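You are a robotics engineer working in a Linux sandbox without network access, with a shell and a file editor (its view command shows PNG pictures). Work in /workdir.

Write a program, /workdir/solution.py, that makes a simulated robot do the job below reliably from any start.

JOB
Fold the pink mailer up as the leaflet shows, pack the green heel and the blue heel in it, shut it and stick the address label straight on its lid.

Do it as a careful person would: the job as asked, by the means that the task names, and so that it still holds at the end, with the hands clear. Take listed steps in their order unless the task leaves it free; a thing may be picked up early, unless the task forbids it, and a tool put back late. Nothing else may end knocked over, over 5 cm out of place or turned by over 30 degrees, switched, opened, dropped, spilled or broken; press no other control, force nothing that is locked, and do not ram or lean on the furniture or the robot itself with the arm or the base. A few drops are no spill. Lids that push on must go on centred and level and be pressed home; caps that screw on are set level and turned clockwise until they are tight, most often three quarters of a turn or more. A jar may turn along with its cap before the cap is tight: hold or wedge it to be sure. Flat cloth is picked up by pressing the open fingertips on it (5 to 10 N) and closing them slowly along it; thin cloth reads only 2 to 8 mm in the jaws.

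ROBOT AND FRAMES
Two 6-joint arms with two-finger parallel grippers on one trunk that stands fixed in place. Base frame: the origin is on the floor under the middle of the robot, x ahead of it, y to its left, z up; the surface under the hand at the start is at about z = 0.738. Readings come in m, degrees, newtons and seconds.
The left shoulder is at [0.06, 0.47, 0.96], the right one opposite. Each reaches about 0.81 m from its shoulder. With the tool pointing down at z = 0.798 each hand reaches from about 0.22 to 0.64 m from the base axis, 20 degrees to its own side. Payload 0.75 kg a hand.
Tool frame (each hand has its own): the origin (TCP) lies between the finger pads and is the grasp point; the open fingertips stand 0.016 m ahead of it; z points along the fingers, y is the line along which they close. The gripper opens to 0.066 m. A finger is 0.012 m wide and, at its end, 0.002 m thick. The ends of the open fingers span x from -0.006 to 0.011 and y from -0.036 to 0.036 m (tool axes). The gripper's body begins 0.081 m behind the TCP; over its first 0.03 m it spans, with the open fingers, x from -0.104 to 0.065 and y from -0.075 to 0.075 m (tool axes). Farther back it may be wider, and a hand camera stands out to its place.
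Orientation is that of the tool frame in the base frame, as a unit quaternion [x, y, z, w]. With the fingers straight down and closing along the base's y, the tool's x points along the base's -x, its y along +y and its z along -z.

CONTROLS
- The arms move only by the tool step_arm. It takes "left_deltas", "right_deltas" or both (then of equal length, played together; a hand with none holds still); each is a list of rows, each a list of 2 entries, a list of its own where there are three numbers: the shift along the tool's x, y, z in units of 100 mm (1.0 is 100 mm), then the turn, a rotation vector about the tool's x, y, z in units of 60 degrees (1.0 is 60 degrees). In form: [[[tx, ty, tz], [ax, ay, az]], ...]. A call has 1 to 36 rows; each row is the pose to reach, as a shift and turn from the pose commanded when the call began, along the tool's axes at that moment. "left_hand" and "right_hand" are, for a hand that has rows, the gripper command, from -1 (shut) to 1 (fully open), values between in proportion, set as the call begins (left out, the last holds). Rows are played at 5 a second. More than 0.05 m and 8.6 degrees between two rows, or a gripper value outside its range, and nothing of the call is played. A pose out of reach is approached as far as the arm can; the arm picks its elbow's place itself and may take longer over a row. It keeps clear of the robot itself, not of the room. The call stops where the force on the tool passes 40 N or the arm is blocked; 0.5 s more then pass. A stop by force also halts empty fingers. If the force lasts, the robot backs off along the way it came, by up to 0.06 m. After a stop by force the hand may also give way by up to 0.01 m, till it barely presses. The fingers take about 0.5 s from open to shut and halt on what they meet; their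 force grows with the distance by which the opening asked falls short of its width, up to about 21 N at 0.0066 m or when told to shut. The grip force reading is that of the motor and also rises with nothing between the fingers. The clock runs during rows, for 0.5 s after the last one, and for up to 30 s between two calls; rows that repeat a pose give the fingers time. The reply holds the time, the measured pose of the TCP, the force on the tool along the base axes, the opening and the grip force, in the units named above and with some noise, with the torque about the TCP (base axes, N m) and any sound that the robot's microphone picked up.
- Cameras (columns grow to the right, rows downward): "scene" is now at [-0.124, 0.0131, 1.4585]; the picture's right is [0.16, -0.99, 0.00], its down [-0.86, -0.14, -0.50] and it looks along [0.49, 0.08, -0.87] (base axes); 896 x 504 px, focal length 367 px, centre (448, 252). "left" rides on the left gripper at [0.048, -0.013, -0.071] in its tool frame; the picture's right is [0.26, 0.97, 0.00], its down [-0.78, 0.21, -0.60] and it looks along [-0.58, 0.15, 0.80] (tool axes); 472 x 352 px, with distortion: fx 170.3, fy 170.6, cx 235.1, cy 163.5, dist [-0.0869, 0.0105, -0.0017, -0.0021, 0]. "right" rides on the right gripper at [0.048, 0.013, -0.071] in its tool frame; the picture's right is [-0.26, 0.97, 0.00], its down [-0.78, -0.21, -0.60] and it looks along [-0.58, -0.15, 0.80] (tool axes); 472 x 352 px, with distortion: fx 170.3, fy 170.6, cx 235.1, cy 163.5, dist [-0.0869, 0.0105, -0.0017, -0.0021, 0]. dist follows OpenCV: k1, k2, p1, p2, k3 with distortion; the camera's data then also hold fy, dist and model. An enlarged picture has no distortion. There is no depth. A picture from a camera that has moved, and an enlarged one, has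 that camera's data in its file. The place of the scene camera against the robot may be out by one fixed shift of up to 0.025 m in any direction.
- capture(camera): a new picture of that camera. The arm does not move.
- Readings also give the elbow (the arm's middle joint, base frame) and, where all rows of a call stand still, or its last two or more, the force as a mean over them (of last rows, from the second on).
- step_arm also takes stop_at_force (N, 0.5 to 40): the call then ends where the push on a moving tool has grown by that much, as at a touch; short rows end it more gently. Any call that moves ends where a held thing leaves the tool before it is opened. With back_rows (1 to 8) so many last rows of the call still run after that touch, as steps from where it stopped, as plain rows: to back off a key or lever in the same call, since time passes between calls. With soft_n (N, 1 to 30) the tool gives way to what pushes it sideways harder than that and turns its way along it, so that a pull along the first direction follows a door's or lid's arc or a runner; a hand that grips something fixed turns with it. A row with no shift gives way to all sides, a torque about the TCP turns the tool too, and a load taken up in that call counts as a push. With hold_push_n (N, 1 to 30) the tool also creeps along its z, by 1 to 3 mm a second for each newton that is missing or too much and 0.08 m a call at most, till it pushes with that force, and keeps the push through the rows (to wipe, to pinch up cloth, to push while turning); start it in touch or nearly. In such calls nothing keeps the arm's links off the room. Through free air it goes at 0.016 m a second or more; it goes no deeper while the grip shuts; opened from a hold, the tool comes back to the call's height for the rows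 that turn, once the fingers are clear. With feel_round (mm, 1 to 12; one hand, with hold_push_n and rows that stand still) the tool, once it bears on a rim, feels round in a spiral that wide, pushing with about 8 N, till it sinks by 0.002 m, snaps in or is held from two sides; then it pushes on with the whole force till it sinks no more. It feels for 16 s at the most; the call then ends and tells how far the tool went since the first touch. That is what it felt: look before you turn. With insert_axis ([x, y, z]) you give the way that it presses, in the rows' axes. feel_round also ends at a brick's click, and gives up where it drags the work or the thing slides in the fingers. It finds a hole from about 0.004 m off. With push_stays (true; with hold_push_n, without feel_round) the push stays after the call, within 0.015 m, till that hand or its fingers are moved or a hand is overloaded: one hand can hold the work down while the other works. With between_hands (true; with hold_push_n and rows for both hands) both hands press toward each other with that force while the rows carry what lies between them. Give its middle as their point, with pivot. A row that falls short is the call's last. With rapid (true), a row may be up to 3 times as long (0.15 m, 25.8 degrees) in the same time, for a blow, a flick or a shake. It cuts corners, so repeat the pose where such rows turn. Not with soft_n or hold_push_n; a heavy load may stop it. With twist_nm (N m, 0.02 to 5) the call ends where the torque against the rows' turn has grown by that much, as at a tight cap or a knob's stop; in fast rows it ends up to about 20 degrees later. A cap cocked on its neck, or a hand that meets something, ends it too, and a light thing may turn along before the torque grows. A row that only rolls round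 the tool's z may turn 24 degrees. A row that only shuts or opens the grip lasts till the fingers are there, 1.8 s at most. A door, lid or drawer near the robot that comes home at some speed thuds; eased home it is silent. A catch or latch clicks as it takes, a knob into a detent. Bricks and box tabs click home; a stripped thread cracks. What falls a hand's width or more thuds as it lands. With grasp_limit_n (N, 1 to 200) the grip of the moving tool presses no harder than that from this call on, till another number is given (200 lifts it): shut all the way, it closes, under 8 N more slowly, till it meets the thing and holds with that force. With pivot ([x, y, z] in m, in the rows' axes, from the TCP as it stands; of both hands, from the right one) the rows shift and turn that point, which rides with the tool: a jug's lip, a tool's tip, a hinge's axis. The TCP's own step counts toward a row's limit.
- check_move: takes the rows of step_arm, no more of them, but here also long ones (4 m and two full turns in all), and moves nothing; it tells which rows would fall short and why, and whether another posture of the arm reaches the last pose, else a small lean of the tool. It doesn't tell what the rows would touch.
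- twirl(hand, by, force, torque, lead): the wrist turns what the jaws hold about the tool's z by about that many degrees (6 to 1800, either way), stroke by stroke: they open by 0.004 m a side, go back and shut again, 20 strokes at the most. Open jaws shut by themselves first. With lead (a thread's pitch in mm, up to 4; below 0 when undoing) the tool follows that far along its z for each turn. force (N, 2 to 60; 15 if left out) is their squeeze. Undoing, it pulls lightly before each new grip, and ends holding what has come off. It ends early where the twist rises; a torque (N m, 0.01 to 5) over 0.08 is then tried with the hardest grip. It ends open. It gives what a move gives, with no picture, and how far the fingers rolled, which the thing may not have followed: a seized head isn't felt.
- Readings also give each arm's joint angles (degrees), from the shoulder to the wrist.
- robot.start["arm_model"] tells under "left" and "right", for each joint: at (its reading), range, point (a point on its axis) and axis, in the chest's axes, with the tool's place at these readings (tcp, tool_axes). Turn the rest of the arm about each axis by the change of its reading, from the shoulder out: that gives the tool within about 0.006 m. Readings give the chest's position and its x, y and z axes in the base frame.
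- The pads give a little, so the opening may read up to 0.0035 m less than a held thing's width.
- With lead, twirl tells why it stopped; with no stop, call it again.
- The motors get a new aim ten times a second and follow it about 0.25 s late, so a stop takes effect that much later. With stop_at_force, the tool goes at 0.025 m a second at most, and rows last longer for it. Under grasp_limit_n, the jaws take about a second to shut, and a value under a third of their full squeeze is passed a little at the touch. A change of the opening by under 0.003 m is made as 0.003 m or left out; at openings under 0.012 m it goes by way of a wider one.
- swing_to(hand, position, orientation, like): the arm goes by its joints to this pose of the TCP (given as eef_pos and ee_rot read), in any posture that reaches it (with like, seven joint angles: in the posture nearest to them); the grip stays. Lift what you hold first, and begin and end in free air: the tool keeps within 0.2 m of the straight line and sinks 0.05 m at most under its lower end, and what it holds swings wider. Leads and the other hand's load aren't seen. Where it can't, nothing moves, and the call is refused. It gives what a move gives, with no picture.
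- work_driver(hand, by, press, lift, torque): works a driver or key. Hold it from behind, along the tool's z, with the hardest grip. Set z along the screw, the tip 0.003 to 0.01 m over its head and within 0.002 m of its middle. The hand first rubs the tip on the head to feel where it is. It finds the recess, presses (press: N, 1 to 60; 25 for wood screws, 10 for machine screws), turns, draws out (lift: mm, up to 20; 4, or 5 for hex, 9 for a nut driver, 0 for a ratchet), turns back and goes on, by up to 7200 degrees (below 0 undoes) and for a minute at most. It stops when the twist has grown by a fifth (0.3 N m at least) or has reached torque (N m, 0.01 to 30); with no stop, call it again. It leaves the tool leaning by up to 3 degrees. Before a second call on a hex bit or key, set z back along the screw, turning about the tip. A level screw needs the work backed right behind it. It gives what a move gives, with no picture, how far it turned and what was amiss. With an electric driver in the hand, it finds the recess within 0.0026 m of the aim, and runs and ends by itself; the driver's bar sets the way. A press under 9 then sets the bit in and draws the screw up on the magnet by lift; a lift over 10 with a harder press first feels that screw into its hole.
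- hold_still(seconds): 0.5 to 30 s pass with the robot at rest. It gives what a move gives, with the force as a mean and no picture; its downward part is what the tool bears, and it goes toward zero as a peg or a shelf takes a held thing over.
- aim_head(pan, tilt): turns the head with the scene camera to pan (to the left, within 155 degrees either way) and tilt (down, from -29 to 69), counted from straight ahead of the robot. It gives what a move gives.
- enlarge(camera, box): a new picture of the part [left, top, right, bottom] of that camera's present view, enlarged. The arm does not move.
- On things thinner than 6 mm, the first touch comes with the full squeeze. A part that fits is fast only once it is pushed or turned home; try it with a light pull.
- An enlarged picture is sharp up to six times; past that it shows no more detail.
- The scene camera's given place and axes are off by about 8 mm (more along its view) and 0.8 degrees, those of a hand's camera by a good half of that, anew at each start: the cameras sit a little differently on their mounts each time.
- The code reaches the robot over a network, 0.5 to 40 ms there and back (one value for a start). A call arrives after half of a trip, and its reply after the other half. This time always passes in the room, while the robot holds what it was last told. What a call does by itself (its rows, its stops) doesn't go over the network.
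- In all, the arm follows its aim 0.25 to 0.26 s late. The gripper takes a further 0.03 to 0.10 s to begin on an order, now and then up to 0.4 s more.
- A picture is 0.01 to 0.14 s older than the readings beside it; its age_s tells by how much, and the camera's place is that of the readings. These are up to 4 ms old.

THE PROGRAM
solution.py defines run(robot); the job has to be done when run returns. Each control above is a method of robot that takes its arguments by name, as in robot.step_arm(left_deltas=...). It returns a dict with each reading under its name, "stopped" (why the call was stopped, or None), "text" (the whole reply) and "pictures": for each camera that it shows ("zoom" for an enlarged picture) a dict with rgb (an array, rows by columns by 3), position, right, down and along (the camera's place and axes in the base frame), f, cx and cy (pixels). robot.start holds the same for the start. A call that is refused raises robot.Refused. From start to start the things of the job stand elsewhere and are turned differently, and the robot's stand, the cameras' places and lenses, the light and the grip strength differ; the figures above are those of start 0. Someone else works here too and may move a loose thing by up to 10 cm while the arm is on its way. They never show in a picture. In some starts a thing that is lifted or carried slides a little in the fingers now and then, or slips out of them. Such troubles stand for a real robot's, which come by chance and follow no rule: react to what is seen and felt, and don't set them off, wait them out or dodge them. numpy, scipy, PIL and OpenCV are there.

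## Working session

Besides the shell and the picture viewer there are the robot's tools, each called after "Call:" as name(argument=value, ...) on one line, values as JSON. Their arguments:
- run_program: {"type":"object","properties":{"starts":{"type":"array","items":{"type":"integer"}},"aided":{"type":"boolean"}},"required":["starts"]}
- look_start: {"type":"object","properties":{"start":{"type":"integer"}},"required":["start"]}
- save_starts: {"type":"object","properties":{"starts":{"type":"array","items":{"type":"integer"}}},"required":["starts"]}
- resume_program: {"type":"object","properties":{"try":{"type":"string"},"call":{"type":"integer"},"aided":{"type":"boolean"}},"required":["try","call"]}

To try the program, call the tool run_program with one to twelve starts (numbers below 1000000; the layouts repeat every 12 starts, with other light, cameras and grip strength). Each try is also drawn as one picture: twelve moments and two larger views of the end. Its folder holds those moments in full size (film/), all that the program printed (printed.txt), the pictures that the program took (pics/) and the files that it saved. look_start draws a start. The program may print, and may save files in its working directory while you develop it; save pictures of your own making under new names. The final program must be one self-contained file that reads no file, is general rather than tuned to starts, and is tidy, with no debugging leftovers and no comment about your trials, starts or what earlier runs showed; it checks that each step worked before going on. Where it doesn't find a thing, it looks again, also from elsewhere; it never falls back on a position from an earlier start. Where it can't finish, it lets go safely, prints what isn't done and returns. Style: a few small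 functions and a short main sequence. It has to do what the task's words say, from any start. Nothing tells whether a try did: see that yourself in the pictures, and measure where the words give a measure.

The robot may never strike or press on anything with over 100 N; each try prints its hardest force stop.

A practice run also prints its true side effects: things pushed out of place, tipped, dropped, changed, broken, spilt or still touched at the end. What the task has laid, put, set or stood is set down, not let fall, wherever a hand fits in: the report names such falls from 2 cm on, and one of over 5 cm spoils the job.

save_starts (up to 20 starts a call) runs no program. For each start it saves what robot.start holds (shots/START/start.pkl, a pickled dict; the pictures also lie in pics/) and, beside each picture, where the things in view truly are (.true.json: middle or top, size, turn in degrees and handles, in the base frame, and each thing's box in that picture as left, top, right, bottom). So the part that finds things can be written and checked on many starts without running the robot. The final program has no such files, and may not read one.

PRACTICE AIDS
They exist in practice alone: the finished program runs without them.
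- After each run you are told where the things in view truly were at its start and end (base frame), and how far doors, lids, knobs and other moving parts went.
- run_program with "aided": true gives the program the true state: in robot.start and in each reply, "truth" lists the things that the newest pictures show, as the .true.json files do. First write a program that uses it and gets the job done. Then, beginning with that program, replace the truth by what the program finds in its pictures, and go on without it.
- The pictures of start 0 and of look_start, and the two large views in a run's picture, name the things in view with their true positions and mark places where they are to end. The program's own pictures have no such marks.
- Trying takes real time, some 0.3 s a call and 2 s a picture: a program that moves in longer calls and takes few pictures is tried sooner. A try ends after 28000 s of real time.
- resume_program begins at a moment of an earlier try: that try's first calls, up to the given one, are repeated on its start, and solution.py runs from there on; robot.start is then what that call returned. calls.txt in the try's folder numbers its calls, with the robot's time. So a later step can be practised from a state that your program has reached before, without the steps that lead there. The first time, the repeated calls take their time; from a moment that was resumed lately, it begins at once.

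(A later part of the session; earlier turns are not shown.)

```bash
cd /workdir; sed -n 1,520p solution.py
```

```text
"""Folds the pink mailer, packs the two heels in it, shuts it and sticks the address label on its lid.

The flat blank first serves as a target to calibrate both arms and the scene camera. After that, a model of the
mailer's panels is fitted to a picture after each step, which tells where it lies and whether the step worked.
Poses are 4 x 4 matrices in metres; places on the mailer are in millimetres, and its creases in degrees.
"""
from functools import partial
from itertools import product

import cv2
import numpy as np
from scipy.ndimage import map_coordinates
from scipy.optimize import least_squares
from scipy.spatial.transform import Rotation

inv, norm, rad, deg = np.linalg.inv, np.linalg.norm, np.radians, np.degrees


class Failed(Exception):
    """A step could not be done."""


# ---------------------------------------------------------------- geometry

def vec(*a):
    return np.array(a, float)


def unit(v):
    return np.asarray(v, float) / norm(v)


def turn(rotvec):
    return cv2.Rodrigues(np.array(rotvec, float))[0]


def rx(a):
    c, s = np.cos(a), np.sin(a)
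    return np.array([[1, 0, 0], [0, c, -s], [0, s, c]])


def ry(a):
    c, s = np.cos(a), np.sin(a)
    return np.array([[c, 0, s], [0, 1, 0], [-s, 0, c]])


def rz(a):
    c, s = np.cos(a), np.sin(a)
    return np.array([[c, -s, 0], [s, c, 0], [0, 0, 1]])


def rotvec(M):
    return Rotation.from_matrix(M).as_rotvec()


def pose(p=(0, 0, 0), M=np.eye(3)):
    T = np.eye(4)
    T[:3, :3], T[:3, 3] = M, p
    return T


def small(x):
    """The pose made of a shift and a rotation vector."""
    return pose(x[:3], turn(x[3:6]))


def apply(T, points):
    return points @ T[:3, :3].T + T[:3, 3]


def axes(z, y):
    """Tool axes with the fingers along z, closing as nearly as may be along y."""
    z = unit(z)
    y = unit(y - z * (z @ y))
    return np.column_stack([np.cross(y, z), y, z])


def blend(A, B, t):
    return pose(A[:3, 3] * (1 - t) + B[:3, 3] * t, A[:3, :3] @ turn(t * rotvec(A[:3, :3].T @ B[:3, :3])))


def steps(A, B, step, degrees=6):
    angle = deg(norm(rotvec(A[:3, :3].T @ B[:3, :3])))
    return int(np.ceil(max(norm(A[:3, 3] - B[:3, 3]) / step, angle / degrees, 1)))


def line(A, B, step=0.03):
    """Evenly spaced poses from A to B, without A."""
    n = steps(A, B, step)
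    return [blend(A, B, (i + 1) / n) for i in range(n)]


# ---------------------------------------------------------------- arms

SIDE = {'left': -1, 'right': 1}
TOOL = np.array([[0, 0, 1], [0, 1, 0], [-1, 0, 0.]])
TIP = pose((0.0035, 0, 0.016))
LIMITS = rad([[-175, 175], [-104, 70], [26, 175], [-175, 175], [-105, 126], [-175, 175]])


def shoulder(side):
    return vec(0.06, -0.47 * side, 0.96)


def links(side, q):
    """The tool's pose, and a point and a direction of each joint's axis."""
    p, waist = shoulder(side), rz(side * q[0])
    upper = waist @ ry(q[1])
    fore = upper @ ry(q[2] - np.pi / 2)
    roll = fore @ rx(side * q[3])
    hand = roll @ ry(q[4])
    elbow = p + upper @ vec(0.06, 0, 0.3)
    wrist = elbow + 0.3 * fore[:, 0]
    T = pose(wrist + 0.2 * hand[:, 0], hand @ rx(side * q[5]) @ TOOL)
    return T, np.array([p, p, elbow, wrist, wrist, wrist]), np.array(
        [side * waist[:, 2], upper[:, 1], fore[:, 1], side * fore[:, 0], roll[:, 1], side * hand[:, 0]])


def fk(side, q):
    return links(side, q)[0]


def ik(side, T, near):
    """The joint angles for the tool pose T, with the wrist the same way round as in near."""
    w = T[:3, 3] - 0.2 * T[:3, 2] - shoulder(side)
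    a, bend = np.hypot(0.06, 0.3), np.arctan2(0.06, 0.3)
    d = np.clip(norm(w), 0.05, a + 0.2999)
    waist = np.arctan2(w[1], w[0])
    q1 = np.arctan2(np.hypot(w[0], w[1]), w[2]) - np.arccos((a * a + d * d - 0.09) / (2 * a * d)) - bend
    q2 = np.pi - np.arccos((a * a + 0.09 - d * d) / (0.6 * a)) + bend
    N = (rz(waist) @ ry(q1 + q2 - np.pi / 2)).T @ T[:3, :3] @ TOOL.T
    both = [vec(side * waist, q1, q2, side * np.arctan2(k * N[1, 0], -k * N[2, 0]),
                k * np.arccos(np.clip(N[0, 0], -1, 1)), side * np.arctan2(k * N[0, 1], k * N[0, 2])) for k in (1, -1)]
    return min(both, key=lambda q: abs(q[3] - near[3]) + abs(q[4] - near[4]))


def slack(q):
    """Degrees left to the nearest joint limit."""
    return deg(min((q - LIMITS[:, 0]).min(), (LIMITS[:, 1] - q).min()))


def jacobian(side, q):
    T, points, dirs = links(side, q)
    return np.cross(dirs, apply(T, TIP[:3, 3]) - points).T


def weight(side, q):
    """The torque of the arm's own weight at each joint."""
    T, points, dirs = links(side, q)
    masses = [(1, points[2], 0.7), (2, points[3], 0.7), (5, T[:3, 3] - 0.11 * T[:3, 2] - 0.01 * T[:3, 0], 0.7)]
    return sum(np.cross(dirs, p - points)[:, 2] * -9.81 * m * (np.arange(6) <= last) for last, p, m in masses)


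# How far each joint rests off its command: fixed sag, sag per load, friction, friction per load.
SERVO = rad([[0, 0.2, 0, 0, 0, 0], [0, 0.14, 0.12, 0.2, 0.2, 0], [0.17, 0.7, 0.4, 0.2, 0.25, 0.2], [0, 0.047, 0.04, 0, 0, 0]])
GIVE = rad([0.3, 0.14, 0.13, 1.15, 0.45, 0])


class Arm:
    """One arm: how far its readings are off, and how it trails its command."""
    adrift = False

    def __init__(self, name):
        self.name, self.side = name, SIDE[name]
        self.error = np.zeros(18)
        self.servo = SERVO.copy()
        self.offset, self.push = np.zeros(3), np.zeros(3)
        self.command = self.goal = self.aim = self.q = self.width = None
        self.way = np.zeros(6)

    def base(self, error):
        return pose(shoulder(self.side)) @ small(error[6:12]) @ pose(-shoulder(self.side))

    def tool(self, q, error):
        return self.base(error) @ fk(self.side, q + error[:6])

    def tip(self, q=None):
        """The true pose of the point midway between the fingertips."""
        return self.tool(self.q if q is None else q, self.error) @ TIP

    def posture(self, tip):
        """Joint angles for a tip pose, with the wrist the way round that leaves the most room."""
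        T = inv(self.base(self.error)) @ tip @ inv(TIP)
        both = [ik(self.side, T, vec(0, 0, 0, 0, k * 9, 0)) - self.error[:6] for k in (1, -1)]
        return min(both, key=lambda q: abs(q[3]) + 0.3 * abs(q[5]) + 9 * (slack(np.r_[q[:2], 1, q[3:]]) < 12))

    def follow(self, tip, near):
        """The joints close to near that put the tip in place; its direction gives way at a limit or a straight wrist."""
        q, base = near.copy(), self.base(self.error)
        target = inv(base) @ tip
        for _ in range(12):
            T, points, dirs = links(self.side, q + self.error[:6])
            T = T @ TIP
            over = np.clip(q, LIMITS[:, 0] + 0.07, LIMITS[:, 1] - 0.07) - q
            J = np.vstack([np.cross(dirs, T[:3, 3] - points).T * 200, dirs.T, np.eye(6) * 0.08, np.diag(over != 0) * 3])
            e = np.r_[(target[:3, 3] - T[:3, 3]) * 200, rotvec(target[:3, :3] @ T[:3, :3].T), (near - q) * 0.08, over * 3]
            step = np.linalg.lstsq(J, e, rcond=None)[0]
            q += step * min(1, 0.3 / (abs(step).max() + 1e-9))
            if abs(step).max() < 2e-4:
                break
        return q

    def order(self, q, way):
        """The pose to command so that the joints come to q, moving in the directions way."""
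        return fk(self.side, q - (self.servo * self.loads(q, way)).sum(0) + GIVE * (self.push @ jacobian(self.side, q)))

    def loads(self, q, way):
        torque = weight(self.side, q)
        return np.array([np.ones(6), torque, -way, -way * abs(torque)])

    def rows(self, commands):
        moves = [inv(self.command) @ T for T in commands]
        self.command = commands[-1]
        return [[(D[:3, 3] * 10).tolist(), (rotvec(D[:3, :3]) * 3 / np.pi).tolist()] for D in moves]


class Rig:
    """The robot, moved by true fingertip poses."""

    def __init__(self, robot):
        self.robot = robot
        self.left, self.right = Arm('left'), Arm('right')
        self.arms = (self.left, self.right)
        self.sizes = {name: picture['rgb'].shape[1::-1] for name, picture in robot.start['pictures'].items()}
        self.clicks, self.angles, self.eye, self.backdrop, self.box = 0, {}, None, None, None
        self.note(robot.start)

    def note(self, reply):
        """Takes the readings from a reply."""
        self.clicks += reply['text'].count('click')
        for arm in self.arms:
            if arm.name + '_eef_pos' in reply:
                read = np.delete(rad(reply[arm.name + '_joint angles']), 2)
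                M = Rotation.from_quat(reply[arm.name + '_ee_rot']).as_matrix()
                arm.q = ik(arm.side, pose(reply[arm.name + '_eef_pos'], M), read)
                arm.width, arm.squeeze = reply[arm.name + '_width'], reply[arm.name + '_grip_force']
                arm.force = vec(*reply[arm.name + '_ft_force'])
        return reply

    def swing(self, arm, q):
        """A free move by the joints, which also fixes the commanded pose anew."""
        arm.command, arm.aim, arm.goal = arm.order(q, np.zeros(6)), q, arm.tip(q)
        arm.offset, arm.adrift = np.zeros(3), False
        self.note(self.robot.swing_to(
            hand=arm.name, position=arm.command[:3, 3].tolist(), like=np.insert(deg(q), 2, 0).tolist(),
            orientation=Rotation.from_matrix(arm.command[:3, :3]).as_quat().tolist()))

    def send(self, plans, grips=None, force=200):
        """Plays joint paths, {arm: (joints, ways)}, of equal length."""
        orders = {arm: [arm.command] for arm in plans}
        for row in zip(*([arm.order(*step) for step in zip(*plan)] for arm, plan in plans.items())):
            n = max(steps(done[-1], T, 0.045, 8) for done, T in zip(orders.values(), row))
            for done, T in zip(orders.values(), row):
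                done += [blend(done[-1], T, (i + 1) / n) for i in range(n)]
        for i in range(1, len(done), 36):
            call = {arm.name + '_deltas': arm.rows(done[i:i + 36]) for arm, done in orders.items()}
            call.update({arm.name + '_hand': float(np.clip(w / 0.033 - 1, -1, 1)) for arm, w in (grips or {}).items()})
            reply = self.note(self.robot.step_arm(**call, **({'grasp_limit_n': force} if grips else {})))
            if reply['stopped'] or 'out of reach' in reply['text']:
                for arm in self.arms:
                    arm.command, arm.adrift = fk(arm.side, arm.q), True
                if 'left the tool' in reply['text'] and all(norm(self.miss(arm)) < 0.03 for arm in plans):
                    return self.send({arm: ([arm.aim] * 2, [arm.way] * 2) for arm in self.arms})
                self.halt()
                raise Failed(reply['stopped'] or 'a pose was out of reach')

    def halt(self):
        """Gives up the moves that were under way."""
        for arm in self.arms:
            arm.command, arm.aim, arm.goal, arm.adrift = fk(arm.side, arm.q), arm.q, arm.tip(), True
            arm.push, arm.offset = np.zeros(3), np.zeros(3)

    def play(self, paths, grips=None, rest=1, spare=12):
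        """Runs the tips along paths, {arm: poses}; a hand may be turned off its pose by spare degrees."""
        routes = {}
        for arm, path in paths.items():
            routes[arm] = [arm.aim]
            for T in path:
                q = arm.follow(pose(arm.offset) @ T, routes[arm][-1])
                if slack(q) < -2 or norm(rotvec(arm.tip(q)[:3, :3].T @ T[:3, :3])) > rad(spare):
                    raise Failed(f'the {arm.name} hand cannot reach {T[:3, 3].round(3)}')
                routes[arm].append(q)
            arm.goal = path[-1]
        self.run({arm: route[1:] for arm, route in routes.items()}, grips, rest)

    def run(self, routes, grips=None, rest=1):
        """Runs the arms through joint angles, {arm: list}, and rests for some rows."""
        count, plans = max(map(len, routes.values())) + rest, {}
        for arm, route in routes.items():
            joints, ways = route + route[-1:] * (count - len(route)), []
            for q in joints:
                arm.way, arm.aim = np.clip(arm.way + (q - arm.aim) / rad(0.05), -1, 1), q
                ways.append(arm.way)
            plans[arm] = (joints, ways)
        self.send(plans, grips)

    def travel(self, arm, T, grip=None):
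        """A free move, even in the joints."""
        arm.offset = np.zeros(3)
        if arm.adrift:
            self.swing(arm, arm.aim)
        q = arm.follow(T, arm.posture(T))
        n = int(max(steps(arm.goal, T, 0.028), deg(abs(q - arm.aim).max()) / 6) * 1.2) + 1
        arm.goal = T
        self.run({arm: list(np.linspace(arm.aim, q, n + 1)[1:])}, None if grip is None else {arm: grip})

    def go(self, arm, *poses, step=0.03, grip=None, rest=1, spare=12):
        """Moves the tip in straight lines through the poses."""
        path = [arm.goal]
        for T in poses:
            path += line(path[-1], T, step)
        self.play({arm: path[1:]}, None if grip is None else {arm: grip}, rest, spare)

    def grip(self, arm, width, rows=4, force=200):
        self.send({arm: ([arm.aim] * rows, [arm.way] * rows)}, {arm: width}, force)

    def other(self, arm):
        return self.left if arm is self.right else self.right

    def fingertip(self, arm, finger=0):
        """Where a finger's tip (+-1), or the point between the two, is in the mailer's frame."""
        return apply(inv(self.box) @ arm.tip(), vec(0, finger * arm.width / 2, 0)) * 1000

    def miss(self, arm):
        return arm.tip()[:3, 3] - arm.goal[:3, 3]

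    def settle(self, arm, within=0.0008):
        """Takes out what friction has left of the way, in free air."""
        for _ in range(4):
            if norm(self.miss(arm)) < within:
                break
            arm.offset = arm.offset - 0.8 * self.miss(arm)
            self.play({arm: [arm.goal]})

    def picture(self, camera, box):
        return View(self.robot.enlarge(camera=camera, box=[int(b) for b in box])['pictures']['zoom'])

    def scene(self, points):
        """An enlarged scene picture that takes in these points."""
        pixels = np.clip(self.eye.project(points), 0, self.sizes['scene'])
        view = self.picture('scene', (*pixels.min(0), *pixels.max(0)))
        view.camera = self.eye.camera
        return view

    def from_hand(self, arm):
        """An undistorted picture from a hand's camera, with that camera's true pose."""
        view = self.picture(arm.name, (0, 0, *self.sizes[arm.name]))
        view.mount = inv(fk(arm.side, arm.q)) @ view.camera
        view.camera = arm.tool(arm.q, arm.error) @ small(arm.error[12:]) @ view.mount
        return view


# ---------------------------------------------------------------- the mailer
# Its frame is in mm: the origin is on the table under the floor's middle, x to the right, y toward the lid.

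X, Y, Z = np.eye(3)
# Each panel: the panel it hangs on, a point of its crease, the way it sticks out, its outline on the right half.
MIDDLE_PANELS = {
    'floor': (None, (0, 0), Y, [(88.3, -54), (88.3, 54)]),
    'front': ('floor', (0, -54), -Y, [(85, -54), (85, -114), (13, -114)]),
    'back': ('floor', (0, 54), Y, [(85, 54), (85, 115.3)]),
    'lid': ('back', (0, 115.3), Y, [(77, 115.3), (77, 220)]),
    'tuck': ('lid', (0, 220), Y, [(72.2, 220), (72.2, 252), (70.5, 260.4), (65.8, 267.6), (58.6, 272.3), (50.2, 274)])}
SIDE_PANELS = {
    'front ear': ('front', (85, 0), [(85, -112.5), (109, -110.5), (134, -96.3), (134, -60.5), (130, -56.7), (85, -56.7)]),
    'back ear': ('back', (85, 0), [(85, 56.7), (130, 56.7), (134, 60.5), (134, 96.3), (109, 110.5), (85, 112.5)]),
    'outer': ('floor', (88.3, 0), [(88.3, -55.3), (149.2, -55.3), (149.2, 55.3), (88.3, 55.3)]),
    'top': ('outer', (149.2, 0), [(149.2, -51.5), (156, -51.2), (156, 51.2), (149.2, 51.5)]),
    'inner': ('top', (156, 0), [(156, -51.2), (214, -48), (214, 48), (156, 51.2)]),
    'wing': ('lid', (77, 0), [(77, 117), (87, 119), (95, 123), (105, 131), (115, 142.5), (128.3, 162), (128.3, 194.5), (77, 213)])}


def panel_table():
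    """Every panel, named as (kind, side), with its parent, crease, outward way and corners."""
    table = {}
    for kind, (parent, crease, out, half) in MIDDLE_PANELS.items():
        corners = half + [(-x, y) for x, y in half[::-1]]
        table[kind, 0] = (parent and (parent, 0), vec(*crease, 1.5), out, np.array([(*p, 1.5) for p in corners]))
    for side in (-1, 1):
        for kind, (parent, crease, corners) in SIDE_PANELS.items():
            table[kind, side] = ((parent, side * (parent in SIDE_PANELS)), vec(side * crease[0], 0, 1.5), side * X,
                                 np.array([(side * x, y, 1.5) for x, y in corners]))
    return table


PANELS = panel_table()
FRONT, BACK, LID, TUCK = (('front', 0), ('back', 0), ('lid', 0), ('tuck', 0))


def folded(angles):
    """Where each panel of the flat blank goes when its creases stand at these angles."""
    places = {None: np.eye(4)}
    for name, (parent, crease, out, _) in PANELS.items():
        M = turn(np.cross(out, Z) * rad(angles.get(name, 0)))
        places[name] = places[parent] @ pose(crease - M @ crease, M)
    return places


# ---------------------------------------------------------------- pictures

class View:
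    """An undistorted picture with its camera's pose."""

    def __init__(self, picture):
        self.rgb = np.asarray(picture['rgb'], np.float32)
        self.f, self.centre = picture['f'], vec(picture['cx'], picture['cy'])
        U, _, V = np.linalg.svd(np.column_stack([picture['right'], picture['down'], picture['along']]))
        self.camera = pose(picture['position'], U @ V)

    def pixels(self, points):
        """Where points given in the camera's frame fall."""
        return points[..., :2] / np.maximum(points[..., 2:], 1e-3) * self.f + self.centre

    def project(self, points):
        return self.pixels(apply(inv(self.camera), points))

    def on_level(self, pixels, z):
        """Where the rays through these pixels meet the level z."""
        rays = np.c_[(pixels - self.centre) / self.f, np.ones(len(pixels))] @ self.camera[:3, :3].T
        return self.camera[:3, 3] + rays * (z - self.camera[2, 3]) / np.minimum(rays[:, 2:], -1e-3)

    def within(self, points):
        mask = np.zeros(self.rgb.shape[:2], np.uint8)
        fill(mask, self.project(points), 1)
        return mask > 0

    def votes(self, backdrop=None):
        """For each pixel, 1 if it is pinker or far brighter than the table, -1 if not, near 0 if it tells nothing.

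        In front of the leaflet, only what differs from the backdrop picture counts as card.
        """
        rgb, shown = cv2.GaussianBlur(self.rgb, (0, 0), 0.8), self.within(SHOWN)
        red, green, blue = cv2.split(rgb)
        lit = (red > 0.3 * np.percentile(red[shown], 97)) & (red > 0.8 * blue)
        pink, bright = (layer - np.percentile(layer[lit & shown], 35) for layer in (pinkness(rgb), np.log(green + blue + 30)))
        vote = 50 * pink + 10 * np.maximum(bright - 0.2, 0)
        if backdrop:
            was, behind = cv2.GaussianBlur(backdrop.rgb, (0, 0), 0.8), self.within(BEHIND)
            pinker = pinkness(rgb) - np.minimum(pinkness(was), np.percentile(pinkness(was)[behind], 75))
            vote, shown = np.where(behind, np.minimum(50 * pinker, abs(rgb - was).max(2) / 6), vote), shown | behind
        return np.where(lit, np.clip(vote - 2.2, -1, 1), -0.2) * shown


def pinkness(rgb):
    return rgb @ np.float32([1, -2, 1]) / (rgb.sum(2) + 30)


def fill(image, pixels, value):
    cv2.fillConvexPoly(image, cv2.convexHull(np.int32(np.clip(pixels, -9000, 9000) * 16)), value, shift=4)


# The table as the scene camera sees it, between the robot's plate and the leaflets.
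SHOWN = np.array([(0.18, -0.3, 0.835), (0.18, 0.52, 0.835), (0.55, 0.58, 0.738), (0.55, -0.3, 0.738)])
BEHIND = np.array([(x, y, 0.738) for x in (0.55, 0.9) for y in (-0.3, 0.58)])
HALF_OUTLINE = [
    [(13, -114), (85, -114), (85, -112.5), (109, -110.5), (134, -96.3), (134, -60.5), (130, -56.7)],
    [(132, -55.3), (149.2, -55.3), (149.2, -51.5), (214, -48), (214, -39)], [(214, -18), (214, 18)],
    [(214, 39), (214, 48), (149.2, 51.5), (149.2, 55.3), (132, 55.3)],
    [(130, 56.7), (134, 60.5), (134, 96.3), (109, 110.5), (85, 112.5)],
    [(87, 119), (95, 123), (105, 131), (115, 142.5), (128.3, 162), (128.3, 194.5), (77, 213), (77, 220), (72.2, 220),
     (72.2, 252), (70.5, 260.4), (65.8, 267.6), (58.6, 272.3), (50.2, 274), (0, 274)],
    [(79.3, 17), (79.3, 39), (83.7, 39), (83.7, 17)], [(79.3, -39), (79.3, -17), (83.7, -17), (83.7, -39)]]


def outline():
    """Points along the flat blank's cut edges, and their outward normals."""
    points, normals = [], []
    for chain in HALF_OUTLINE:
        for a, b in zip(np.array(chain), np.array(chain[1:])):
            n, t = int(norm(b - a) / 3), unit(b - a)
            for k in range(n if n > 1 else 0):
                x, y = a + (b - a) * (k + 0.5) / n
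                points += [(x, y, 3), (-x, y, 3)]
                normals += [(t[1], -t[0], 0), (-t[1], -t[0], 0)]
    return np.array(points) / 1000, np.array(normals)


def fit_flat(view, T, reaches=(40, 25, 14, 8, 5, 3, 3)):
    """Refines the flat blank's pose T in the camera's frame; also gives the share of edge points that fit."""
    P, N = outline()
    smooth = cv2.GaussianBlur(view.rgb, (0, 0), 1.5)
    light = cv2.GaussianBlur(view.rgb @ np.float32([0.4, 0, 0.6]), (0, 0), 1)
    pink = np.float32(light > 0.55 * np.percentile(light, 95))
    dark = np.float32(smooth.max(2) < 45)
    for reach in reaches:
        C = apply(T, P)
        u = view.pixels(C)
        t = view.pixels(apply(T, P + 1e-4 * np.cross([0, 0, 1], N))) - u
        n = t[:, ::-1] * (1, -1) / (norm(t, axis=1, keepdims=True) + 1e-12)
        n *= np.sign((n * (view.pixels(apply(T, P + 1e-4 * N)) - u)).sum(1))[:, None]
        s = np.arange(-reach - 4, reach + 4.01, 0.5)
        S = u[:, None] + s[None, :, None] * n[:, None]
        v, pk, dk = (map_coordinates(im, [S[..., 1], S[..., 0]], order=1, mode='nearest') for im in (light, pink, dark))
        G = (v[:, 7:-9] - v[:, 9:-7]) * (pk[:, :-16] > 0.5) * (dk[:, 16:] < 0.5)
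        k = np.clip((G * (1 - 0.5 * abs(s[8:-8]) / reach)).argmax(1), 1, G.shape[1] - 2)
        a, b, c = (G[np.arange(len(k)), k + j] for j in (-1, 0, 1))
        found = u + n * (s[8:-8][k] + 0.5 * np.clip(0.5 * (a - c) / np.minimum(a - 2 * b + c, -1e-6), -1, 1))[:, None]
        ok = (C[:, 2] > 0.03) & (u > 5).all(1) & (u < vec(*light.shape[::-1]) - 5).all(1) & (b > 6)
        if ok.sum() < 60:
            return T, 0

        def off(x):
            return ((view.pixels(apply(T @ small(x), P[ok])) - found[ok]) * n[ok]).sum(1)
        fit = least_squares(off, np.zeros(6), loss='cauchy', f_scale=max(0.5, reach / 5), x_scale=[1e-3] * 3 + [1e-2] * 3)
        T = T @ small(fit.x)
    good = (abs(off(np.zeros(6))) < 1).sum()
    return T, good / max(ok.sum(), 200)


def flat_pose(x, y, yaw, z):
    return pose((x, y, z), rz(yaw))


ERROR_SPREAD = np.r_[rad([0.5, 0.5, 0.6, 2, 1.2, 2.5]), [0.005] * 3, rad([0.3] * 3), [0.005] * 3, rad([0.5] * 3)]


def calibrate(rig, sights, box):
    """Fits both arms' errors and the blank's place to sights: (arm, joints, camera mount, blank in camera)."""
    def unpack(x):
        return {arm: x[4 + 18 * i:22 + 18 * i] * ERROR_SPREAD for i, arm in enumerate(rig.arms)}
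```

```bash
cd /workdir; sed -n 520,1080p solution.py
```

```text
        return {arm: x[4 + 18 * i:22 + 18 * i] * ERROR_SPREAD for i, arm in enumerate(rig.arms)}

    def off(x):
        errors, B, out = unpack(x), flat_pose(*x[:4]), [x[4:] * 0.4]
        for arm, q, mount, seen in sights:
            E = inv(arm.tool(q, errors[arm]) @ small(errors[arm][12:]) @ mount) @ B @ inv(seen)
            out += [E[:3, 3] * 1000, rotvec(E[:3, :3]) * 250]
        return np.concatenate(out)
    start = np.r_[box[:2, 3], np.arctan2(box[1, 0], box[0, 0]), box[2, 3], np.zeros(36)]
    fit = least_squares(off, start, loss='soft_l1', x_scale=np.r_[[0.005] * 4, np.ones(36)])
    misfits = norm(fit.fun[36:].reshape(-1, 6), axis=1)
    if misfits.max() > 3:
        if len(sights) < 14:
            raise Failed('the views of the blank disagree')
        return calibrate(rig, [sight for sight, misfit in zip(sights, misfits) if misfit < misfits.max()], box)
    for arm, error in unpack(fit.x).items():
        arm.error = error
    return flat_pose(*fit.x[:4])


def yaw_of(T):
    return np.arctan2(T[1, 0], T[0, 0])


SLABS = {name: np.vstack([panel[3] - 1.5 * Z, panel[3] + 1.5 * Z]) for name, panel in PANELS.items()}


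def sketch(view, box, angles):
    """The picture the mailer would make, with each panel in a number of its own."""
    places, image = folded(angles), np.zeros(view.rgb.shape[:2], np.uint8)
    slabs = [apply(box, apply(places[name], slab) / 1000) for name, slab in SLABS.items()]
    middles = np.array([slab.mean(0) for slab in slabs])
    back = inv(view.camera)
    for k in np.argsort(2 * middles[:, 2] - norm(middles - view.camera[:3, 3], axis=1)):
        fill(image, view.pixels(apply(back, slabs[k])), int(k) + 1)
    return image


class Likeness:
    """Scores a sketch by how much pink it covers and by how evenly each of its panels is lit."""

    def __init__(self, view, backdrop=None):
        vote = view.votes(backdrop)
        card = np.maximum(vote, 0)
        shade = np.log(view.rgb.sum(2) + 60)
        shade -= np.average(shade, weights=card + 1e-9)
        self.view, self.area = view, card.sum() + 1
        self.sums = [np.r_[0, np.cumsum(layer, dtype=float)] for layer in (vote, card, card * shade)]
        self.card = card

    def __call__(self, box, angles):
        labels = sketch(self.view, box, angles).ravel()
        cuts = np.r_[0, np.flatnonzero(labels[1:] != labels[:-1]) + 1, len(labels)]
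        vote, card, shade = (np.bincount(labels[cuts[:-1]], np.diff(total[cuts])) for total in self.sums)
        self.cover = card[1:].sum() / ((2 * card - vote)[1:].sum() + 1)
        return vote[1:].sum() + 2 * (shade ** 2 / (card + 20)).sum()


def climb(score, x, step, finest):
    """Pattern search for a higher score, from steps of the given sizes down to the share finest of them."""
    x, best, share = np.array(x, float), score(x), 1
    while share >= finest:
        before = x
        for move in (*np.diag(step) * share, None):
            move = x - before if move is None else move
            for sign in (1, -1) if move.any() else ():
                found = best
                while (value := score(x + sign * move)) > best:
                    x, best = x + sign * move, value
                if best > found:
                    break
        if abs((x - before) / step).max() < 1.5 * share:
            share /= 2
    return x, best


def shifted(box, x):
    return box @ pose((x[0] / 1000, x[1] / 1000, 0), rz(rad(x[2])))


def align(likeness, box, angles, finest=0.1):
    x, score = climb(lambda x: likeness(shifted(box, x), angles), np.zeros(3), vec(16, 16, 6), finest)
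    return score, shifted(box, x)


def search(likeness, z, angles):
    """Finds the mailer anywhere on the table."""
    view = likeness.view
    points = view.on_level(np.argwhere(cv2.erode(likeness.card, np.ones((5, 5))) > 0.8)[::5, ::-1], z)
    points = points[(points[:, 0] < 0.58) & (points[:, 1] > -0.3)]
    if len(points) < 20:
        raise Failed('the mailer is not in sight')
    guesses = [flat_pose(*np.median(points, 0)[:2], rad(yaw), z) @ pose((0, -0.06, 0)) for yaw in range(0, 360, 20)]
    _, box = max((align(likeness, box, angles, 1) for box in guesses), key=lambda found: found[0])
    return align(likeness, box, angles)[1]


TURNS = np.array([rz(rad(yaw)) for yaw in range(360)])


def patches(view, mask, z, shapes):
    """Poses on the level z of the things in the mask that have one of these shapes (mm), the likeliest first."""
    found, ways = [], TURNS[::5, :2, 0]
    for contour, shape in product(cv2.findContours(np.uint8(mask), cv2.RETR_LIST, cv2.CHAIN_APPROX_SIMPLE)[0], shapes):
        if cv2.contourArea(hull := cv2.convexHull(contour)) > 200:
            points = view.on_level(hull[:, 0], z)
            ray = points.mean(0) - view.camera[:3, 3]
            reach = (np.c_[ways, ways @ ray[:2] / -ray[2]] @ TURNS @ shape.T).max(2)
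            gaps = (1000 * points[:, :2] @ ways.T).max(0) - reach
            middles = gaps @ ways * 2 / len(ways)
            gaps -= middles @ ways.T
            yaw = gaps.std(1).argmin()
            misfit = gaps[yaw].std() + 0.25 * abs(gaps[yaw].mean())
            if misfit < 2.6 and (abs(middles[yaw] - (410, 120)) < (270, 480)).all():
                found.append((misfit, flat_pose(*middles[yaw] / 1000, rad(yaw), z)))
    return [T for _, T in sorted(found, key=lambda item: item[0])]


HEEL = np.array([(x, y, 15 + 0.145 * x) for x, y in [(-26.5, -21), (-26.5, 21), *(TURNS[np.r_[-90:91:15], :2, 0] * 22.5 + (4, 0))]])
LABEL = np.array(list(product((-42.5, 42.5), (-35, 35), (0,))))
COLOURS = ('green', 'blue')


def coloured(view, colour):
    red, green, blue = cv2.split(cv2.GaussianBlur(view.rgb, (0, 0), 0.8))
    return green > np.maximum(1.08 * red, blue) + 6 if colour == 'green' else blue > np.maximum(1.2 * red, green) + 10


def heels_in(view, colour, table):
    """The heels of this colour; their sides may be too dark to show it."""
    return patches(view, coloured(view, colour), table, (HEEL, np.vstack([HEEL, HEEL * (1, 1, 0)])))


def whites(view):
    """Masks of the white things, for several ideas of white."""
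    white = cv2.GaussianBlur(view.rgb, (0, 0), 0.8).min(2)
    return [white > share * np.percentile(white, 99.5) for share in (0.72, 0.85, 0.93, 0.6)]


def labels_in(view, z):
    return (T @ pose(M=rz(np.pi * (T[0, 1] < 0))) for mask in whites(view) for T in patches(view, mask, z, (LABEL,)))


def held_label(view, place):
    """The pose of a label near this place, told by its two far corners."""
    for mask in whites(view):
        edge = max(cv2.findContours(np.uint8(mask), cv2.RETR_LIST, cv2.CHAIN_APPROX_SIMPLE)[0], key=cv2.contourArea)
        points = apply(inv(place), view.on_level(edge[:, 0], place[2, 3]))
        left, right = (points[(points @ (side, 1, 0)).argmax()] for side in (-1, 1))
        if abs(norm(right - left) - 0.085) < 0.004:
            return place @ pose((left + right) * (0.5, 0.5, 0), rz(np.arctan2(*(right - left)[1::-1]))) @ pose((0, -0.035, 0))
    return place


def track(likeness, box, angles, expected):
    """Fits the mailer's place and creases to a picture. The creases with an expected angle are tried at every angle."""
    hoped = angles | expected
    names = [name for name in hoped if name in expected or name[1] == 0]
    prior = vec(*map(hoped.get, names))

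    def state(x):
        return shifted(box, x), angles | dict(zip(names, x[3:]))

    def score(x):
        return likeness(*state(x)) - 1e-4 * likeness.area * abs(x[3:] - prior).sum()

    def fit(creases):
        x = np.r_[climb(lambda x: score(np.r_[x, creases]), np.zeros(3), vec(16, 16, 6), 0.2)[0], creases]
        for _ in range(2):
            for k in (3 + names.index(name) for name in expected):
                x = max((np.r_[x[:k], a, x[k + 1:]] for a in (x[k], *range(-16, 125, 8))), key=score)
            x = climb(score, x, np.r_[2, 2, 1, np.full(len(names), 6)], 0.2)[0]
        return x
    found = state(max(map(fit, (prior, [angles.get(name, 0) for name in names])), key=score))
    likeness(*found)
    return *found, likeness.cover


# ---------------------------------------------------------------- moves on the mailer

OPEN = 66


def sd(a):
    return np.sin(rad(a))


def cd(a):
    return np.cos(rad(a))


def up(T, mm):
    return pose((0, 0, mm / 1000)) @ T


def hand(frame, p, lean, close, finger=0, width=OPEN):
    """A tip pose in mm of the frame. The hand leans by (x, y) degrees; finger = +-1 puts that finger's tip at p."""
    M = turn(np.cross(Z, rad(vec(*lean[:2], 0)))) @ axes(-Z, close)
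    return frame @ pose((vec(*p) - finger * width / 2 * M[:, 1]) / 1000, M)


def rest_pose(arm):
    return hand(np.eye(4), (300, -400 * arm.side, 1000), (0, 0), arm.side * X)


def aside(rig, arm, T):
    """T moved up and out to where the hand can turn clear of the mailer."""
    (x, y, z), (x0, y0, z0) = T[:3, 3], rig.box[:3, 3]
    return pose((np.clip(x, 0.27, max(x0 + 0.06, 0.3)), y0 - arm.side * max(arm.side * (y0 - y), 0.2), np.clip(z, z0 + 0.15, 1)), T[:3, :3])


def come(rig, arm, T, width=None):
    """Turns the hand, beside the mailer, the way that T has it."""
    rig.go(arm, aside(rig, arm, arm.goal), rest=0, spare=90)
    rig.travel(arm, aside(rig, arm, T), None if width is None else width / 1000)


def leave(rig, arm):
    """Lets go, draws the fingers back and takes the hand aside."""
    free = up(arm.goal, 10 * (arm.goal[2, 2] < -0.7))
    arm.push, arm.offset = np.zeros(3), np.zeros(3)
    if norm(aside(rig, arm, arm.goal) - arm.goal) > 0.02:
        if arm.squeeze > 3 and arm.width > 0.0005:
            rig.grip(arm, arm.width + 0.016)
        back = free @ pose((0, 0, -0.04))
        high = up(back, max(0, 110 - 1000 * (back - rig.box)[2, 3]))
        rig.go(arm, arm.goal, free, blend(free, back, 0.25), back, high, aside(rig, arm, high), spare=90)


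def bear(rig, arm, force):
    """Adjusts the downward push of a hand that stands on the card."""
    for _ in range(4):
        if abs(arm.force[2] - force) > 3:
            arm.push[2] -= 0.7 * (force - arm.force[2])
            rig.play({arm: [arm.goal]}, rest=2)


def land(rig, arm, T):
    """Sets a fingertip lightly on the table."""
    rig.go(arm, up(T, 6))
    rig.settle(arm)
    for force in (3, 5, 7, 9):
        arm.push = -force * Z
        rig.go(arm, T, step=0.002, rest=2)
        if rig.miss(arm)[2] < 0.0013 or arm.force[2] > 13:
            break
    arm.offset[2] -= (force - 3 - 0.5 * max(arm.force[2] - 11, 0)) * GIVE @ jacobian(arm.side, arm.q)[2] ** 2
    arm.push = -3 * Z


def press(rig, arm, T, force, width=OPEN, high=100):
    """Sets the fingertips down at T and presses with this force."""
    come(rig, arm, T, width)
    rig.go(arm, up(T, high), up(T, 6))
    rig.settle(arm)
    arm.push = vec(0, 0, -0.6 * force)
    rig.go(arm, T, step=0.002, rest=2)
    bear(rig, arm, force)


def hold(rig, arm, x, y, lean, force=20, width=OPEN, flip=1):
    """Holds the card down with both fingertips."""
    press(rig, arm, hand(rig.box, (x, y, 3.5 + 4.8 * sd(lean)), (arm.side * lean, 0), flip * arm.side * Y), force, width)


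def lift_off(rig, arm, mm=100):
    arm.push = np.zeros(3)
    rig.go(arm, arm.goal, up(arm.goal, 10), up(arm.goal, mm))


def drag(rig, target, spot):
    """Drags the mailer under the left fingertips, a short way at a time, till the spot is where the target has it."""
    arm, T, force = rig.left, hand(rig.box, spot, (0, 0), rig.box[1, :3]), 15
    way = (target - rig.box)[:3] @ vec(*spot, 1000) / 1000
    press(rig, arm, T, force, high=70)
    arm.push[:2] = 0.45 * force * unit(way[:2])
    for leg in line(T, pose(way) @ T):
        rig.go(arm, leg, step=0.008, rest=0)
        bear(rig, arm, force)
    rig.box = pose(way) @ rig.box


def swivel(rig, angle):
    """Turns the flat blank by pushing on a side edge of its tuck flap."""
    arm, side, pivot = rig.left, np.sign(angle), pose((0, -0.06, 0))

    def at(share, gap=0):
        box = rig.box @ pivot @ pose(M=rz(share * angle)) @ inv(pivot)
        return hand(pose(apply(box, vec(side * (78 + gap), 238, 0) / 1000)), (0, 0, 0), (-8, 14) if side > 0 else (0, -3), -X)
    come(rig, arm, at(0, 7), 0)
    rig.go(arm, up(at(0, 7), 60), rest=0)
    land(rig, arm, at(0, 7))
    arm.push = vec(0, 3 * side, -4)
    for share in np.linspace(0, 1, int(abs(angle) / rad(10)) + 2)[1:]:
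        rig.go(arm, at(share), step=0.008)
    rig.box = rig.box @ pivot @ pose(M=rz(angle)) @ inv(pivot)


def place_blank(rig, target):
    """Takes the flat blank one move nearer to the target."""
    angle = yaw_of(inv(rig.box) @ target)
    roomy = pose((0, -0.1 * min(angle, 0), 0)) @ target
    if abs(angle) > rad(3) and norm((roomy - rig.box) @ vec(0, 0.07, 0, 1)) < 0.025:
        swivel(rig, angle)
    else:
        drag(rig, roomy, (0, 70, 3.5))


def prise(rig, arm, hinge, out, length, close, angle, force):
    """Lifts a flat flap by the friction of one fingertip that the gripper presses against its edge."""
    finger, holder, way = np.sign(close @ out), rig.other(arm), rig.box[:3, :3] @ out

    def at(a, gap, z=0):
        return hand(rig.box, hinge + (length * cd(a) + gap) * out + (length * sd(a) + z) * Z, 6 * out, close, finger)
    come(rig, arm, at(0, 4), OPEN)
    rig.go(arm, at(0, 10, 90), at(0, 10, 20), rest=0)
    land(rig, arm, at(0, 5))
    arm.push, holder.push[:2] = -2 * Z - 1.4 * force * way, 1.4 * force * way[:2]
    rig.play({arm: [at(0, 1.5)], holder: [holder.goal]})
    rig.grip(arm, 0, force=force)
    reached = 0
    for a in range(6, angle + 12, 6):
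        arm.push = -1.4 * force * (way * cd(a) + Z * sd(a))
        rig.go(arm, at(a, 1.5), step=0.002, rest=0)
        if arm.width < 0.003 or arm.squeeze < 0.5:
            break
        reached = deg(np.arcsin(min(rig.fingertip(arm, finger)[2] / length, 1)))
        if reached > angle:
            break
    arm.push, holder.push[:2] = np.zeros(3), 0
    rig.play({arm: line(arm.goal, at(0, 6, length * sd(reached) + 5), 0.006), holder: [holder.goal]}, {arm: OPEN / 1000})


def behind(hinge, out, length, a):
    """Where a fingertip stands to push a flap from behind at angle a."""
    if a < 90:
        depth = np.interp(a, (40, 90), (20, 10))
        return hinge + ((length + 1.5) * cd(a) + 1.5 * sd(a) - 0.3 * depth * cd(a)) * out + max(length * sd(a) - depth, 5) * Z
    return hinge + ((length - 10) * cd(a) + 1.5 * sd(a)) * out + ((length - 10) * sd(a) + 1.5 - 1.5 * cd(a)) * Z


def pinch(rig, arm, least=0.5):
    """Shuts the fingers, and checks that they hold at least so many millimetres."""
    rig.grip(arm, 0)
    if arm.width < least / 1000:
        raise Failed(f'the {arm.name} fingers came up empty')


def grip_tuck(rig):
    """Slips a finger under the lifted tuck flap, stands the flap up and pinches it."""
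    arm, hinge = rig.left, vec(50, 220, 0)
    path = [hinge + (0, 60, 40), hinge + (0, 60, 3.5), hinge + (0, 49, 3.5)] + [behind(hinge, Y, 54, a) for a in range(18, 80, 10)]
    path = [hand(rig.box, p, (0, 12), -Y, -1) for p in path]
    come(rig, arm, path[0], OPEN)
    rig.go(arm, up(path[0], 30))
    rig.go(arm, *path[:2], step=0.008)
    rig.settle(arm, 0.0015)
    rig.go(arm, *path[2:], step=0.008)
    rig.go(arm, hand(rig.box, hinge + (0, 32 * cd(78), 32 * sd(78)), (0, 12), -Y), grip=0, step=0.011)
    pinch(rig, arm)


def tuck_pose(rig, floor, back, tuck):
    """The pinch on the tuck flap at these angles of the floor (about its front crease), the back wall and the flap."""
    places = folded({FRONT: floor, BACK: back, TUCK: tuck})
    p = apply(inv(places[FRONT]), apply(places[TUCK], vec(50, 252, 1.5)) + places[BACK][:3, 1])
    return hand(rig.box, p, (0, 90 - floor - back - tuck), rz(rad(-0.7 * max(back - 105, 0))) @ -Y)


def carry_tuck(rig, stages):
    rig.go(rig.left, *[tuck_pose(rig, *stage) for stage in stages], step=0.012)


def press_crease(rig, arm, T, wall, angle):
    """Presses the front (-1) or back (1) wall down to this angle, from which it springs back to upright."""
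    force, short = 19, 9
    while short > 0 and force < 70 and norm(arm.force) < 34:
        force += min(5, 1 + short)
        arm.push = rig.box[:3, :3] @ vec(0, -0.3 * wall, -0.8) * force
        rig.go(arm, T, step=0.003)
        _, y, z = rig.fingertip(arm, 1)
        short = angle - deg(np.arctan2(z - 1.5, wall * y - 54))
    arm.push = np.zeros(3)


def behind_lid(rig, a, length=None):
    """Where the shut fingers stand to push the lid and the back wall over to angle a."""
    p = behind(vec(0, 54, 0), Y, length or np.interp(a, (95, 125), (166, 100)), a) + np.interp(a, (90, 120), (6, 0)) * Y
    return hand(rig.box, p, (0, np.interp(a, (80, 110), (0, 20))), -Y)


def flatten_back(rig):
    """Pushes the back wall over, far beyond upright."""
    arm, at = rig.left, partial(behind_lid, rig)
    first = int(min(rig.angles[BACK] - 9, 70))
    round_the_wing = [pose(rig.box[:3, :3] @ vec(*p) / 1000) @ at(first) for p in ((-180, 30, 70), (-30, 30, 25))]
    come(rig, arm, round_the_wing[0], 0)
    rig.go(arm, *round_the_wing)
    rig.go(arm, *map(at, (*range(first, 111, 10), 125)), at(130, 60), step=0.015)
    press_crease(rig, arm, at(154, 60), 1, 151)
    rig.go(arm, at(130, 60), *map(at, range(125, 69, -10)), pose(-0.19 * rig.box[:3, 0]) @ up(at(66), 20))


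def right_back(rig, arm):
    """Stands the back wall upright by a push on the lid's wing."""
    def at(a, x=104):
        return hand(rig.box, (arm.side * x, 64 + 135 * cd(a), 135 * sd(a)), (arm.side * 32, 0), X)
    come(rig, arm, at(56, 165), 0)
    rig.go(arm, at(56, 165))
    rig.go(arm, *map(at, (56, 70, 94, 70)), at(70, 165), step=0.015, spare=22)


def flatten_front(rig):
    """Slips a finger under the front wall and pushes it over, far beyond upright."""
    arm, hinge = rig.left, vec(45, -54, 0)

    def at(a, y=0, z=0):
        return hand(rig.box, behind(hinge, -Y, 60, a) + (0, y, z), (-12, np.interp(a + y, (0, 30), (0, -11))), -Y, 1)
    come(rig, arm, at(10, -11, 90), OPEN)
    rig.go(arm, at(10, -11, 90), at(10, -11, 30))
    rig.settle(arm, 0.0015)
    rig.go(arm, at(10, -11, 2), *map(at, range(15, 131, 10)), step=0.008)
    press_crease(rig, arm, at(151), -1, 151)
    rig.go(arm, *map(at, range(130, 69, -20)), at(70, 0, 40))


# Along a back ear's swing: its angle, the hand's lean outward and backward, its twist, the fingertip's height and gap.
BACK_EAR_WAY = np.transpose([(-30, 33, 0, 8, 29, 3), (-10, 35, 1, 10, 20, 3), (10, 36, 3, 9, 17, 4),
                             (30, 38, 3, 8, 16, 5), (60, 38, -8, -6, 19, 7), (90, 38, -16, -10, 23, 7),
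                             (120, 36, -24, -12, 28, 7), (150, 33, -28, -12, 32, 6), (175, 33, -29, -12, 33, 4)])


def back_ear_pose(frame, side, e):
    out, back, twist, z, gap = (np.interp(e, BACK_EAR_WAY[0], row) for row in BACK_EAR_WAY[1:])
    p = (side * (85 + 38 * cd(max(e, -10)) + gap * sd(e)), 54 - 38 * sd(e) + gap * cd(e), z)
    return hand(frame, p, (side * out, back), rz(rad(side * twist)) @ -Y, -1, 56)


def fold_back_ear(rig, arm):
    """Swings an ear right round, so that it springs back to square."""
    def at(e):
        return back_ear_pose(rig.box, arm.side, e)
    first = pose(rig.box[:3, 1] * (0.049 * sd(max(16, -rig.angles['back ear', arm.side])) - 0.008)) @ at(-30)
    outside = pose(rig.box[:3, 0] * arm.side * 0.025) @ up(first, 45)
    come(rig, arm, outside, 56)
    rig.go(arm, outside, first)
    for angles in ((-10, 5, 20, 35), (50, 65, 80, 95), (110, 125, 140), (155, 175)):
        rig.go(arm, *map(at, angles), step=0.006)
    rig.go(arm, *map(at, range(160, 69, -15)), pose(rig.box[:3, 0] * arm.side * 0.06) @ up(at(70), 90))


def fold_front_ear(rig, arm):
    """Pushes an ear round with the front finger, then squeezes it against the front wall with the rear one."""
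    def at(x, y, z, finger=0, width=0, lean=28, twist=-10):
        return hand(rig.box, (arm.side * x, y, z), (arm.side * lean, -3), rz(rad(arm.side * twist)) @ -Y, finger, width)
    come(rig, arm, at(145, -92, 85, 1, 44), 44)
    rig.go(arm, at(145, -92, 85, 1, 44), at(122, -88, 16, 1, 44))
    rig.go(arm, *[at(*p, 1, 44) for p in ((124, -54, 17), (117, -32, 17), (104, -22, 20), (91, -32, 24))], step=0.006)
    rig.grip(arm, 0, 2)
    rig.go(arm, at(93, -32, 27, twist=12), step=0.008)
    rig.grip(arm, 0.046, 2)
    rig.go(arm, at(91, -22, 28, -1, 46, 22, 10), at(55, -22, 33, -1, 46, 16, 0), step=0.008)
    rig.go(arm, at(52, -52, 33, lean=16, twist=0), grip=0, step=0.004, rest=3)


def let_go(rig, arm):
    rig.go(arm, pose(rig.box[:3, 1] * 0.01) @ arm.goal, grip=0.06)
    rig.go(arm, up(arm.goal, 60), step=0.015)


def carry_tray(rig, arm, *places):
    """Moves the pinched tray through places."""
    arm.push = np.zeros(3)
    rig.go(arm, *[B @ inv(rig.box) @ arm.goal for B in places], step=0.012)
    rig.box = places[-1]


def set_down(rig, arm, place):
    carry_tray(rig, arm, up(place, 8))
    arm.push = -14 * Z
    rig.go(arm, up(arm.goal, -8), step=0.003, rest=2)
    rig.box = place


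def start_side(rig, arm, place):
    """Lifts the tray, slips a finger under its side flap and bends that up."""
    out, hinge, holder = arm.side * X, vec(arm.side * 88.3, -15, 0), rig.other(arm)

    def at(p):
        return hand(place, p, 20 * out, rz(rad(-15 * arm.side)) @ X, arm.side)
    carry_tray(rig, holder, up(rig.box, 15), up(place, 35) @ pose(M=ry(rad(-6 * arm.side))))
    rig.travel(arm, at(hinge + 140 * out + 130 * Z), grip=OPEN / 1000)
    rig.go(arm, at(hinge + 140 * out + 25 * Z), at(hinge + 118 * out + 25 * Z), step=0.015)
    set_down(rig, holder, place)
    rig.go(arm, *[at(behind(hinge, out, 126, a)) for a in range(20, 101, 10)], step=0.012)
    rig.go(arm, *[at(behind(hinge, out, 126, a) + z * Z) for a, z in ((70, 0), (50, 0), (50, 50))])


def fold_side(rig, arm):
    """Stands a side wall up, rolls its inner wall over the ears, and rocks it down till its tabs click."""
    out, hinge = arm.side * X, vec(arm.side * 88.3, -15, 0)

    def raising(a, z=0):
        return hand(rig.box, behind(hinge, out, 126, a) + z * Z, 26 * out, rz(rad(-25 * arm.side * cd(a))) @ X)

    def rolling(x, z, lean, width=48):
        return hand(rig.box, (arm.side * x, -15, z), lean * out, X, -arm.side, width)
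    come(rig, arm, raising(22, 90), 0)
    rig.go(arm, raising(22, 90), raising(22, 28), *[raising(a, -5) for a in range(50, 91, 10)], step=0.012)
    rig.go(arm, rolling(94, 104, 24), rolling(91, 87, 24), grip=0.048, step=0.012)
    arm.push = -4 * Z
    for way in ([(77, 85, 26), (67, 77, 26)], [(62, 65, 24), (62, 53, 20)], [(59, 41, 16), (56, 28, 12)], [(60, 13, -5)]):
        rig.go(arm, *[rolling(*p) for p in way], step=0.006)
    arm.push = np.zeros(3)
    rig.go(arm, rolling(80, 15, -5, 10), grip=0, rest=4)
    x = arm.side * rig.fingertip(arm)[0] - 5
    clicks = rig.clicks
    arm.push = -8 * Z
    for _ in range(5):
        rig.go(arm, rolling(x, 14, -11, 10), grip=0, rest=3)
        if rig.clicks > clicks:
            break
        rig.grip(arm, 0, force=5)
        rig.go(arm, rolling(x, 14, 5, 10))
        rig.grip(arm, 0)
    arm.push = np.zeros(3)
    rig.go(arm, rolling(x, 14, 0, 10))


def seat_side(rig, arm):
    """Presses a side wall's top down flat."""
    x = rig.fingertip(arm)[0]

    def at(inward, y, z, twist):
        return hand(rig.box, (x - arm.side * inward, y, z), (0, 0), rz(rad(-arm.side * twist)) @ X)
    rig.go(arm, at(0, -15, 74, 0), grip=0.03, step=0.015)
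    for inward in (3, 5, 7):
        rig.go(arm, at(inward, -30, 71, 40), grip=0, rest=2)
        rig.settle(arm)
        arm.push = -24 * Z
        rig.go(arm, at(inward, -30, 64, 40), step=0.003, rest=3)
        on_inner_edge = arm.side * (x - rig.fingertip(arm)[0]) > 1.5
        lift_off(rig, arm, 14)
        if on_inner_edge:
            break


def on_panel(rig, name, angles):
    """The frame in which a panel keeps the coordinates it has in the flat blank."""
    T = folded(angles)[name]
    return rig.box @ pose(T[:3, 3] / 1000, T[:3, :3])


def wing_pose(rig, side, lid, wing, back=0, lean=15):
    """The pinch on a lid's wing at these angles of the lid and the wing, drawn back by so many millimetres."""
    frame = on_panel(rig, ('wing', side), {BACK: 88, LID: lid, ('wing', side): wing})
    ahead = np.interp(lid, (10, 54), (20, 13))
    M = ry(rad(0.02 * side * wing)) @ axes(vec(-side * sd(ahead), -cd(ahead), sd(lean) * sd(wing)), side * Z)
    return frame @ pose((vec(side * 109, 183, 1.5) - back * M[:, 2] * (1, 1, 0)) / 1000, M)
```

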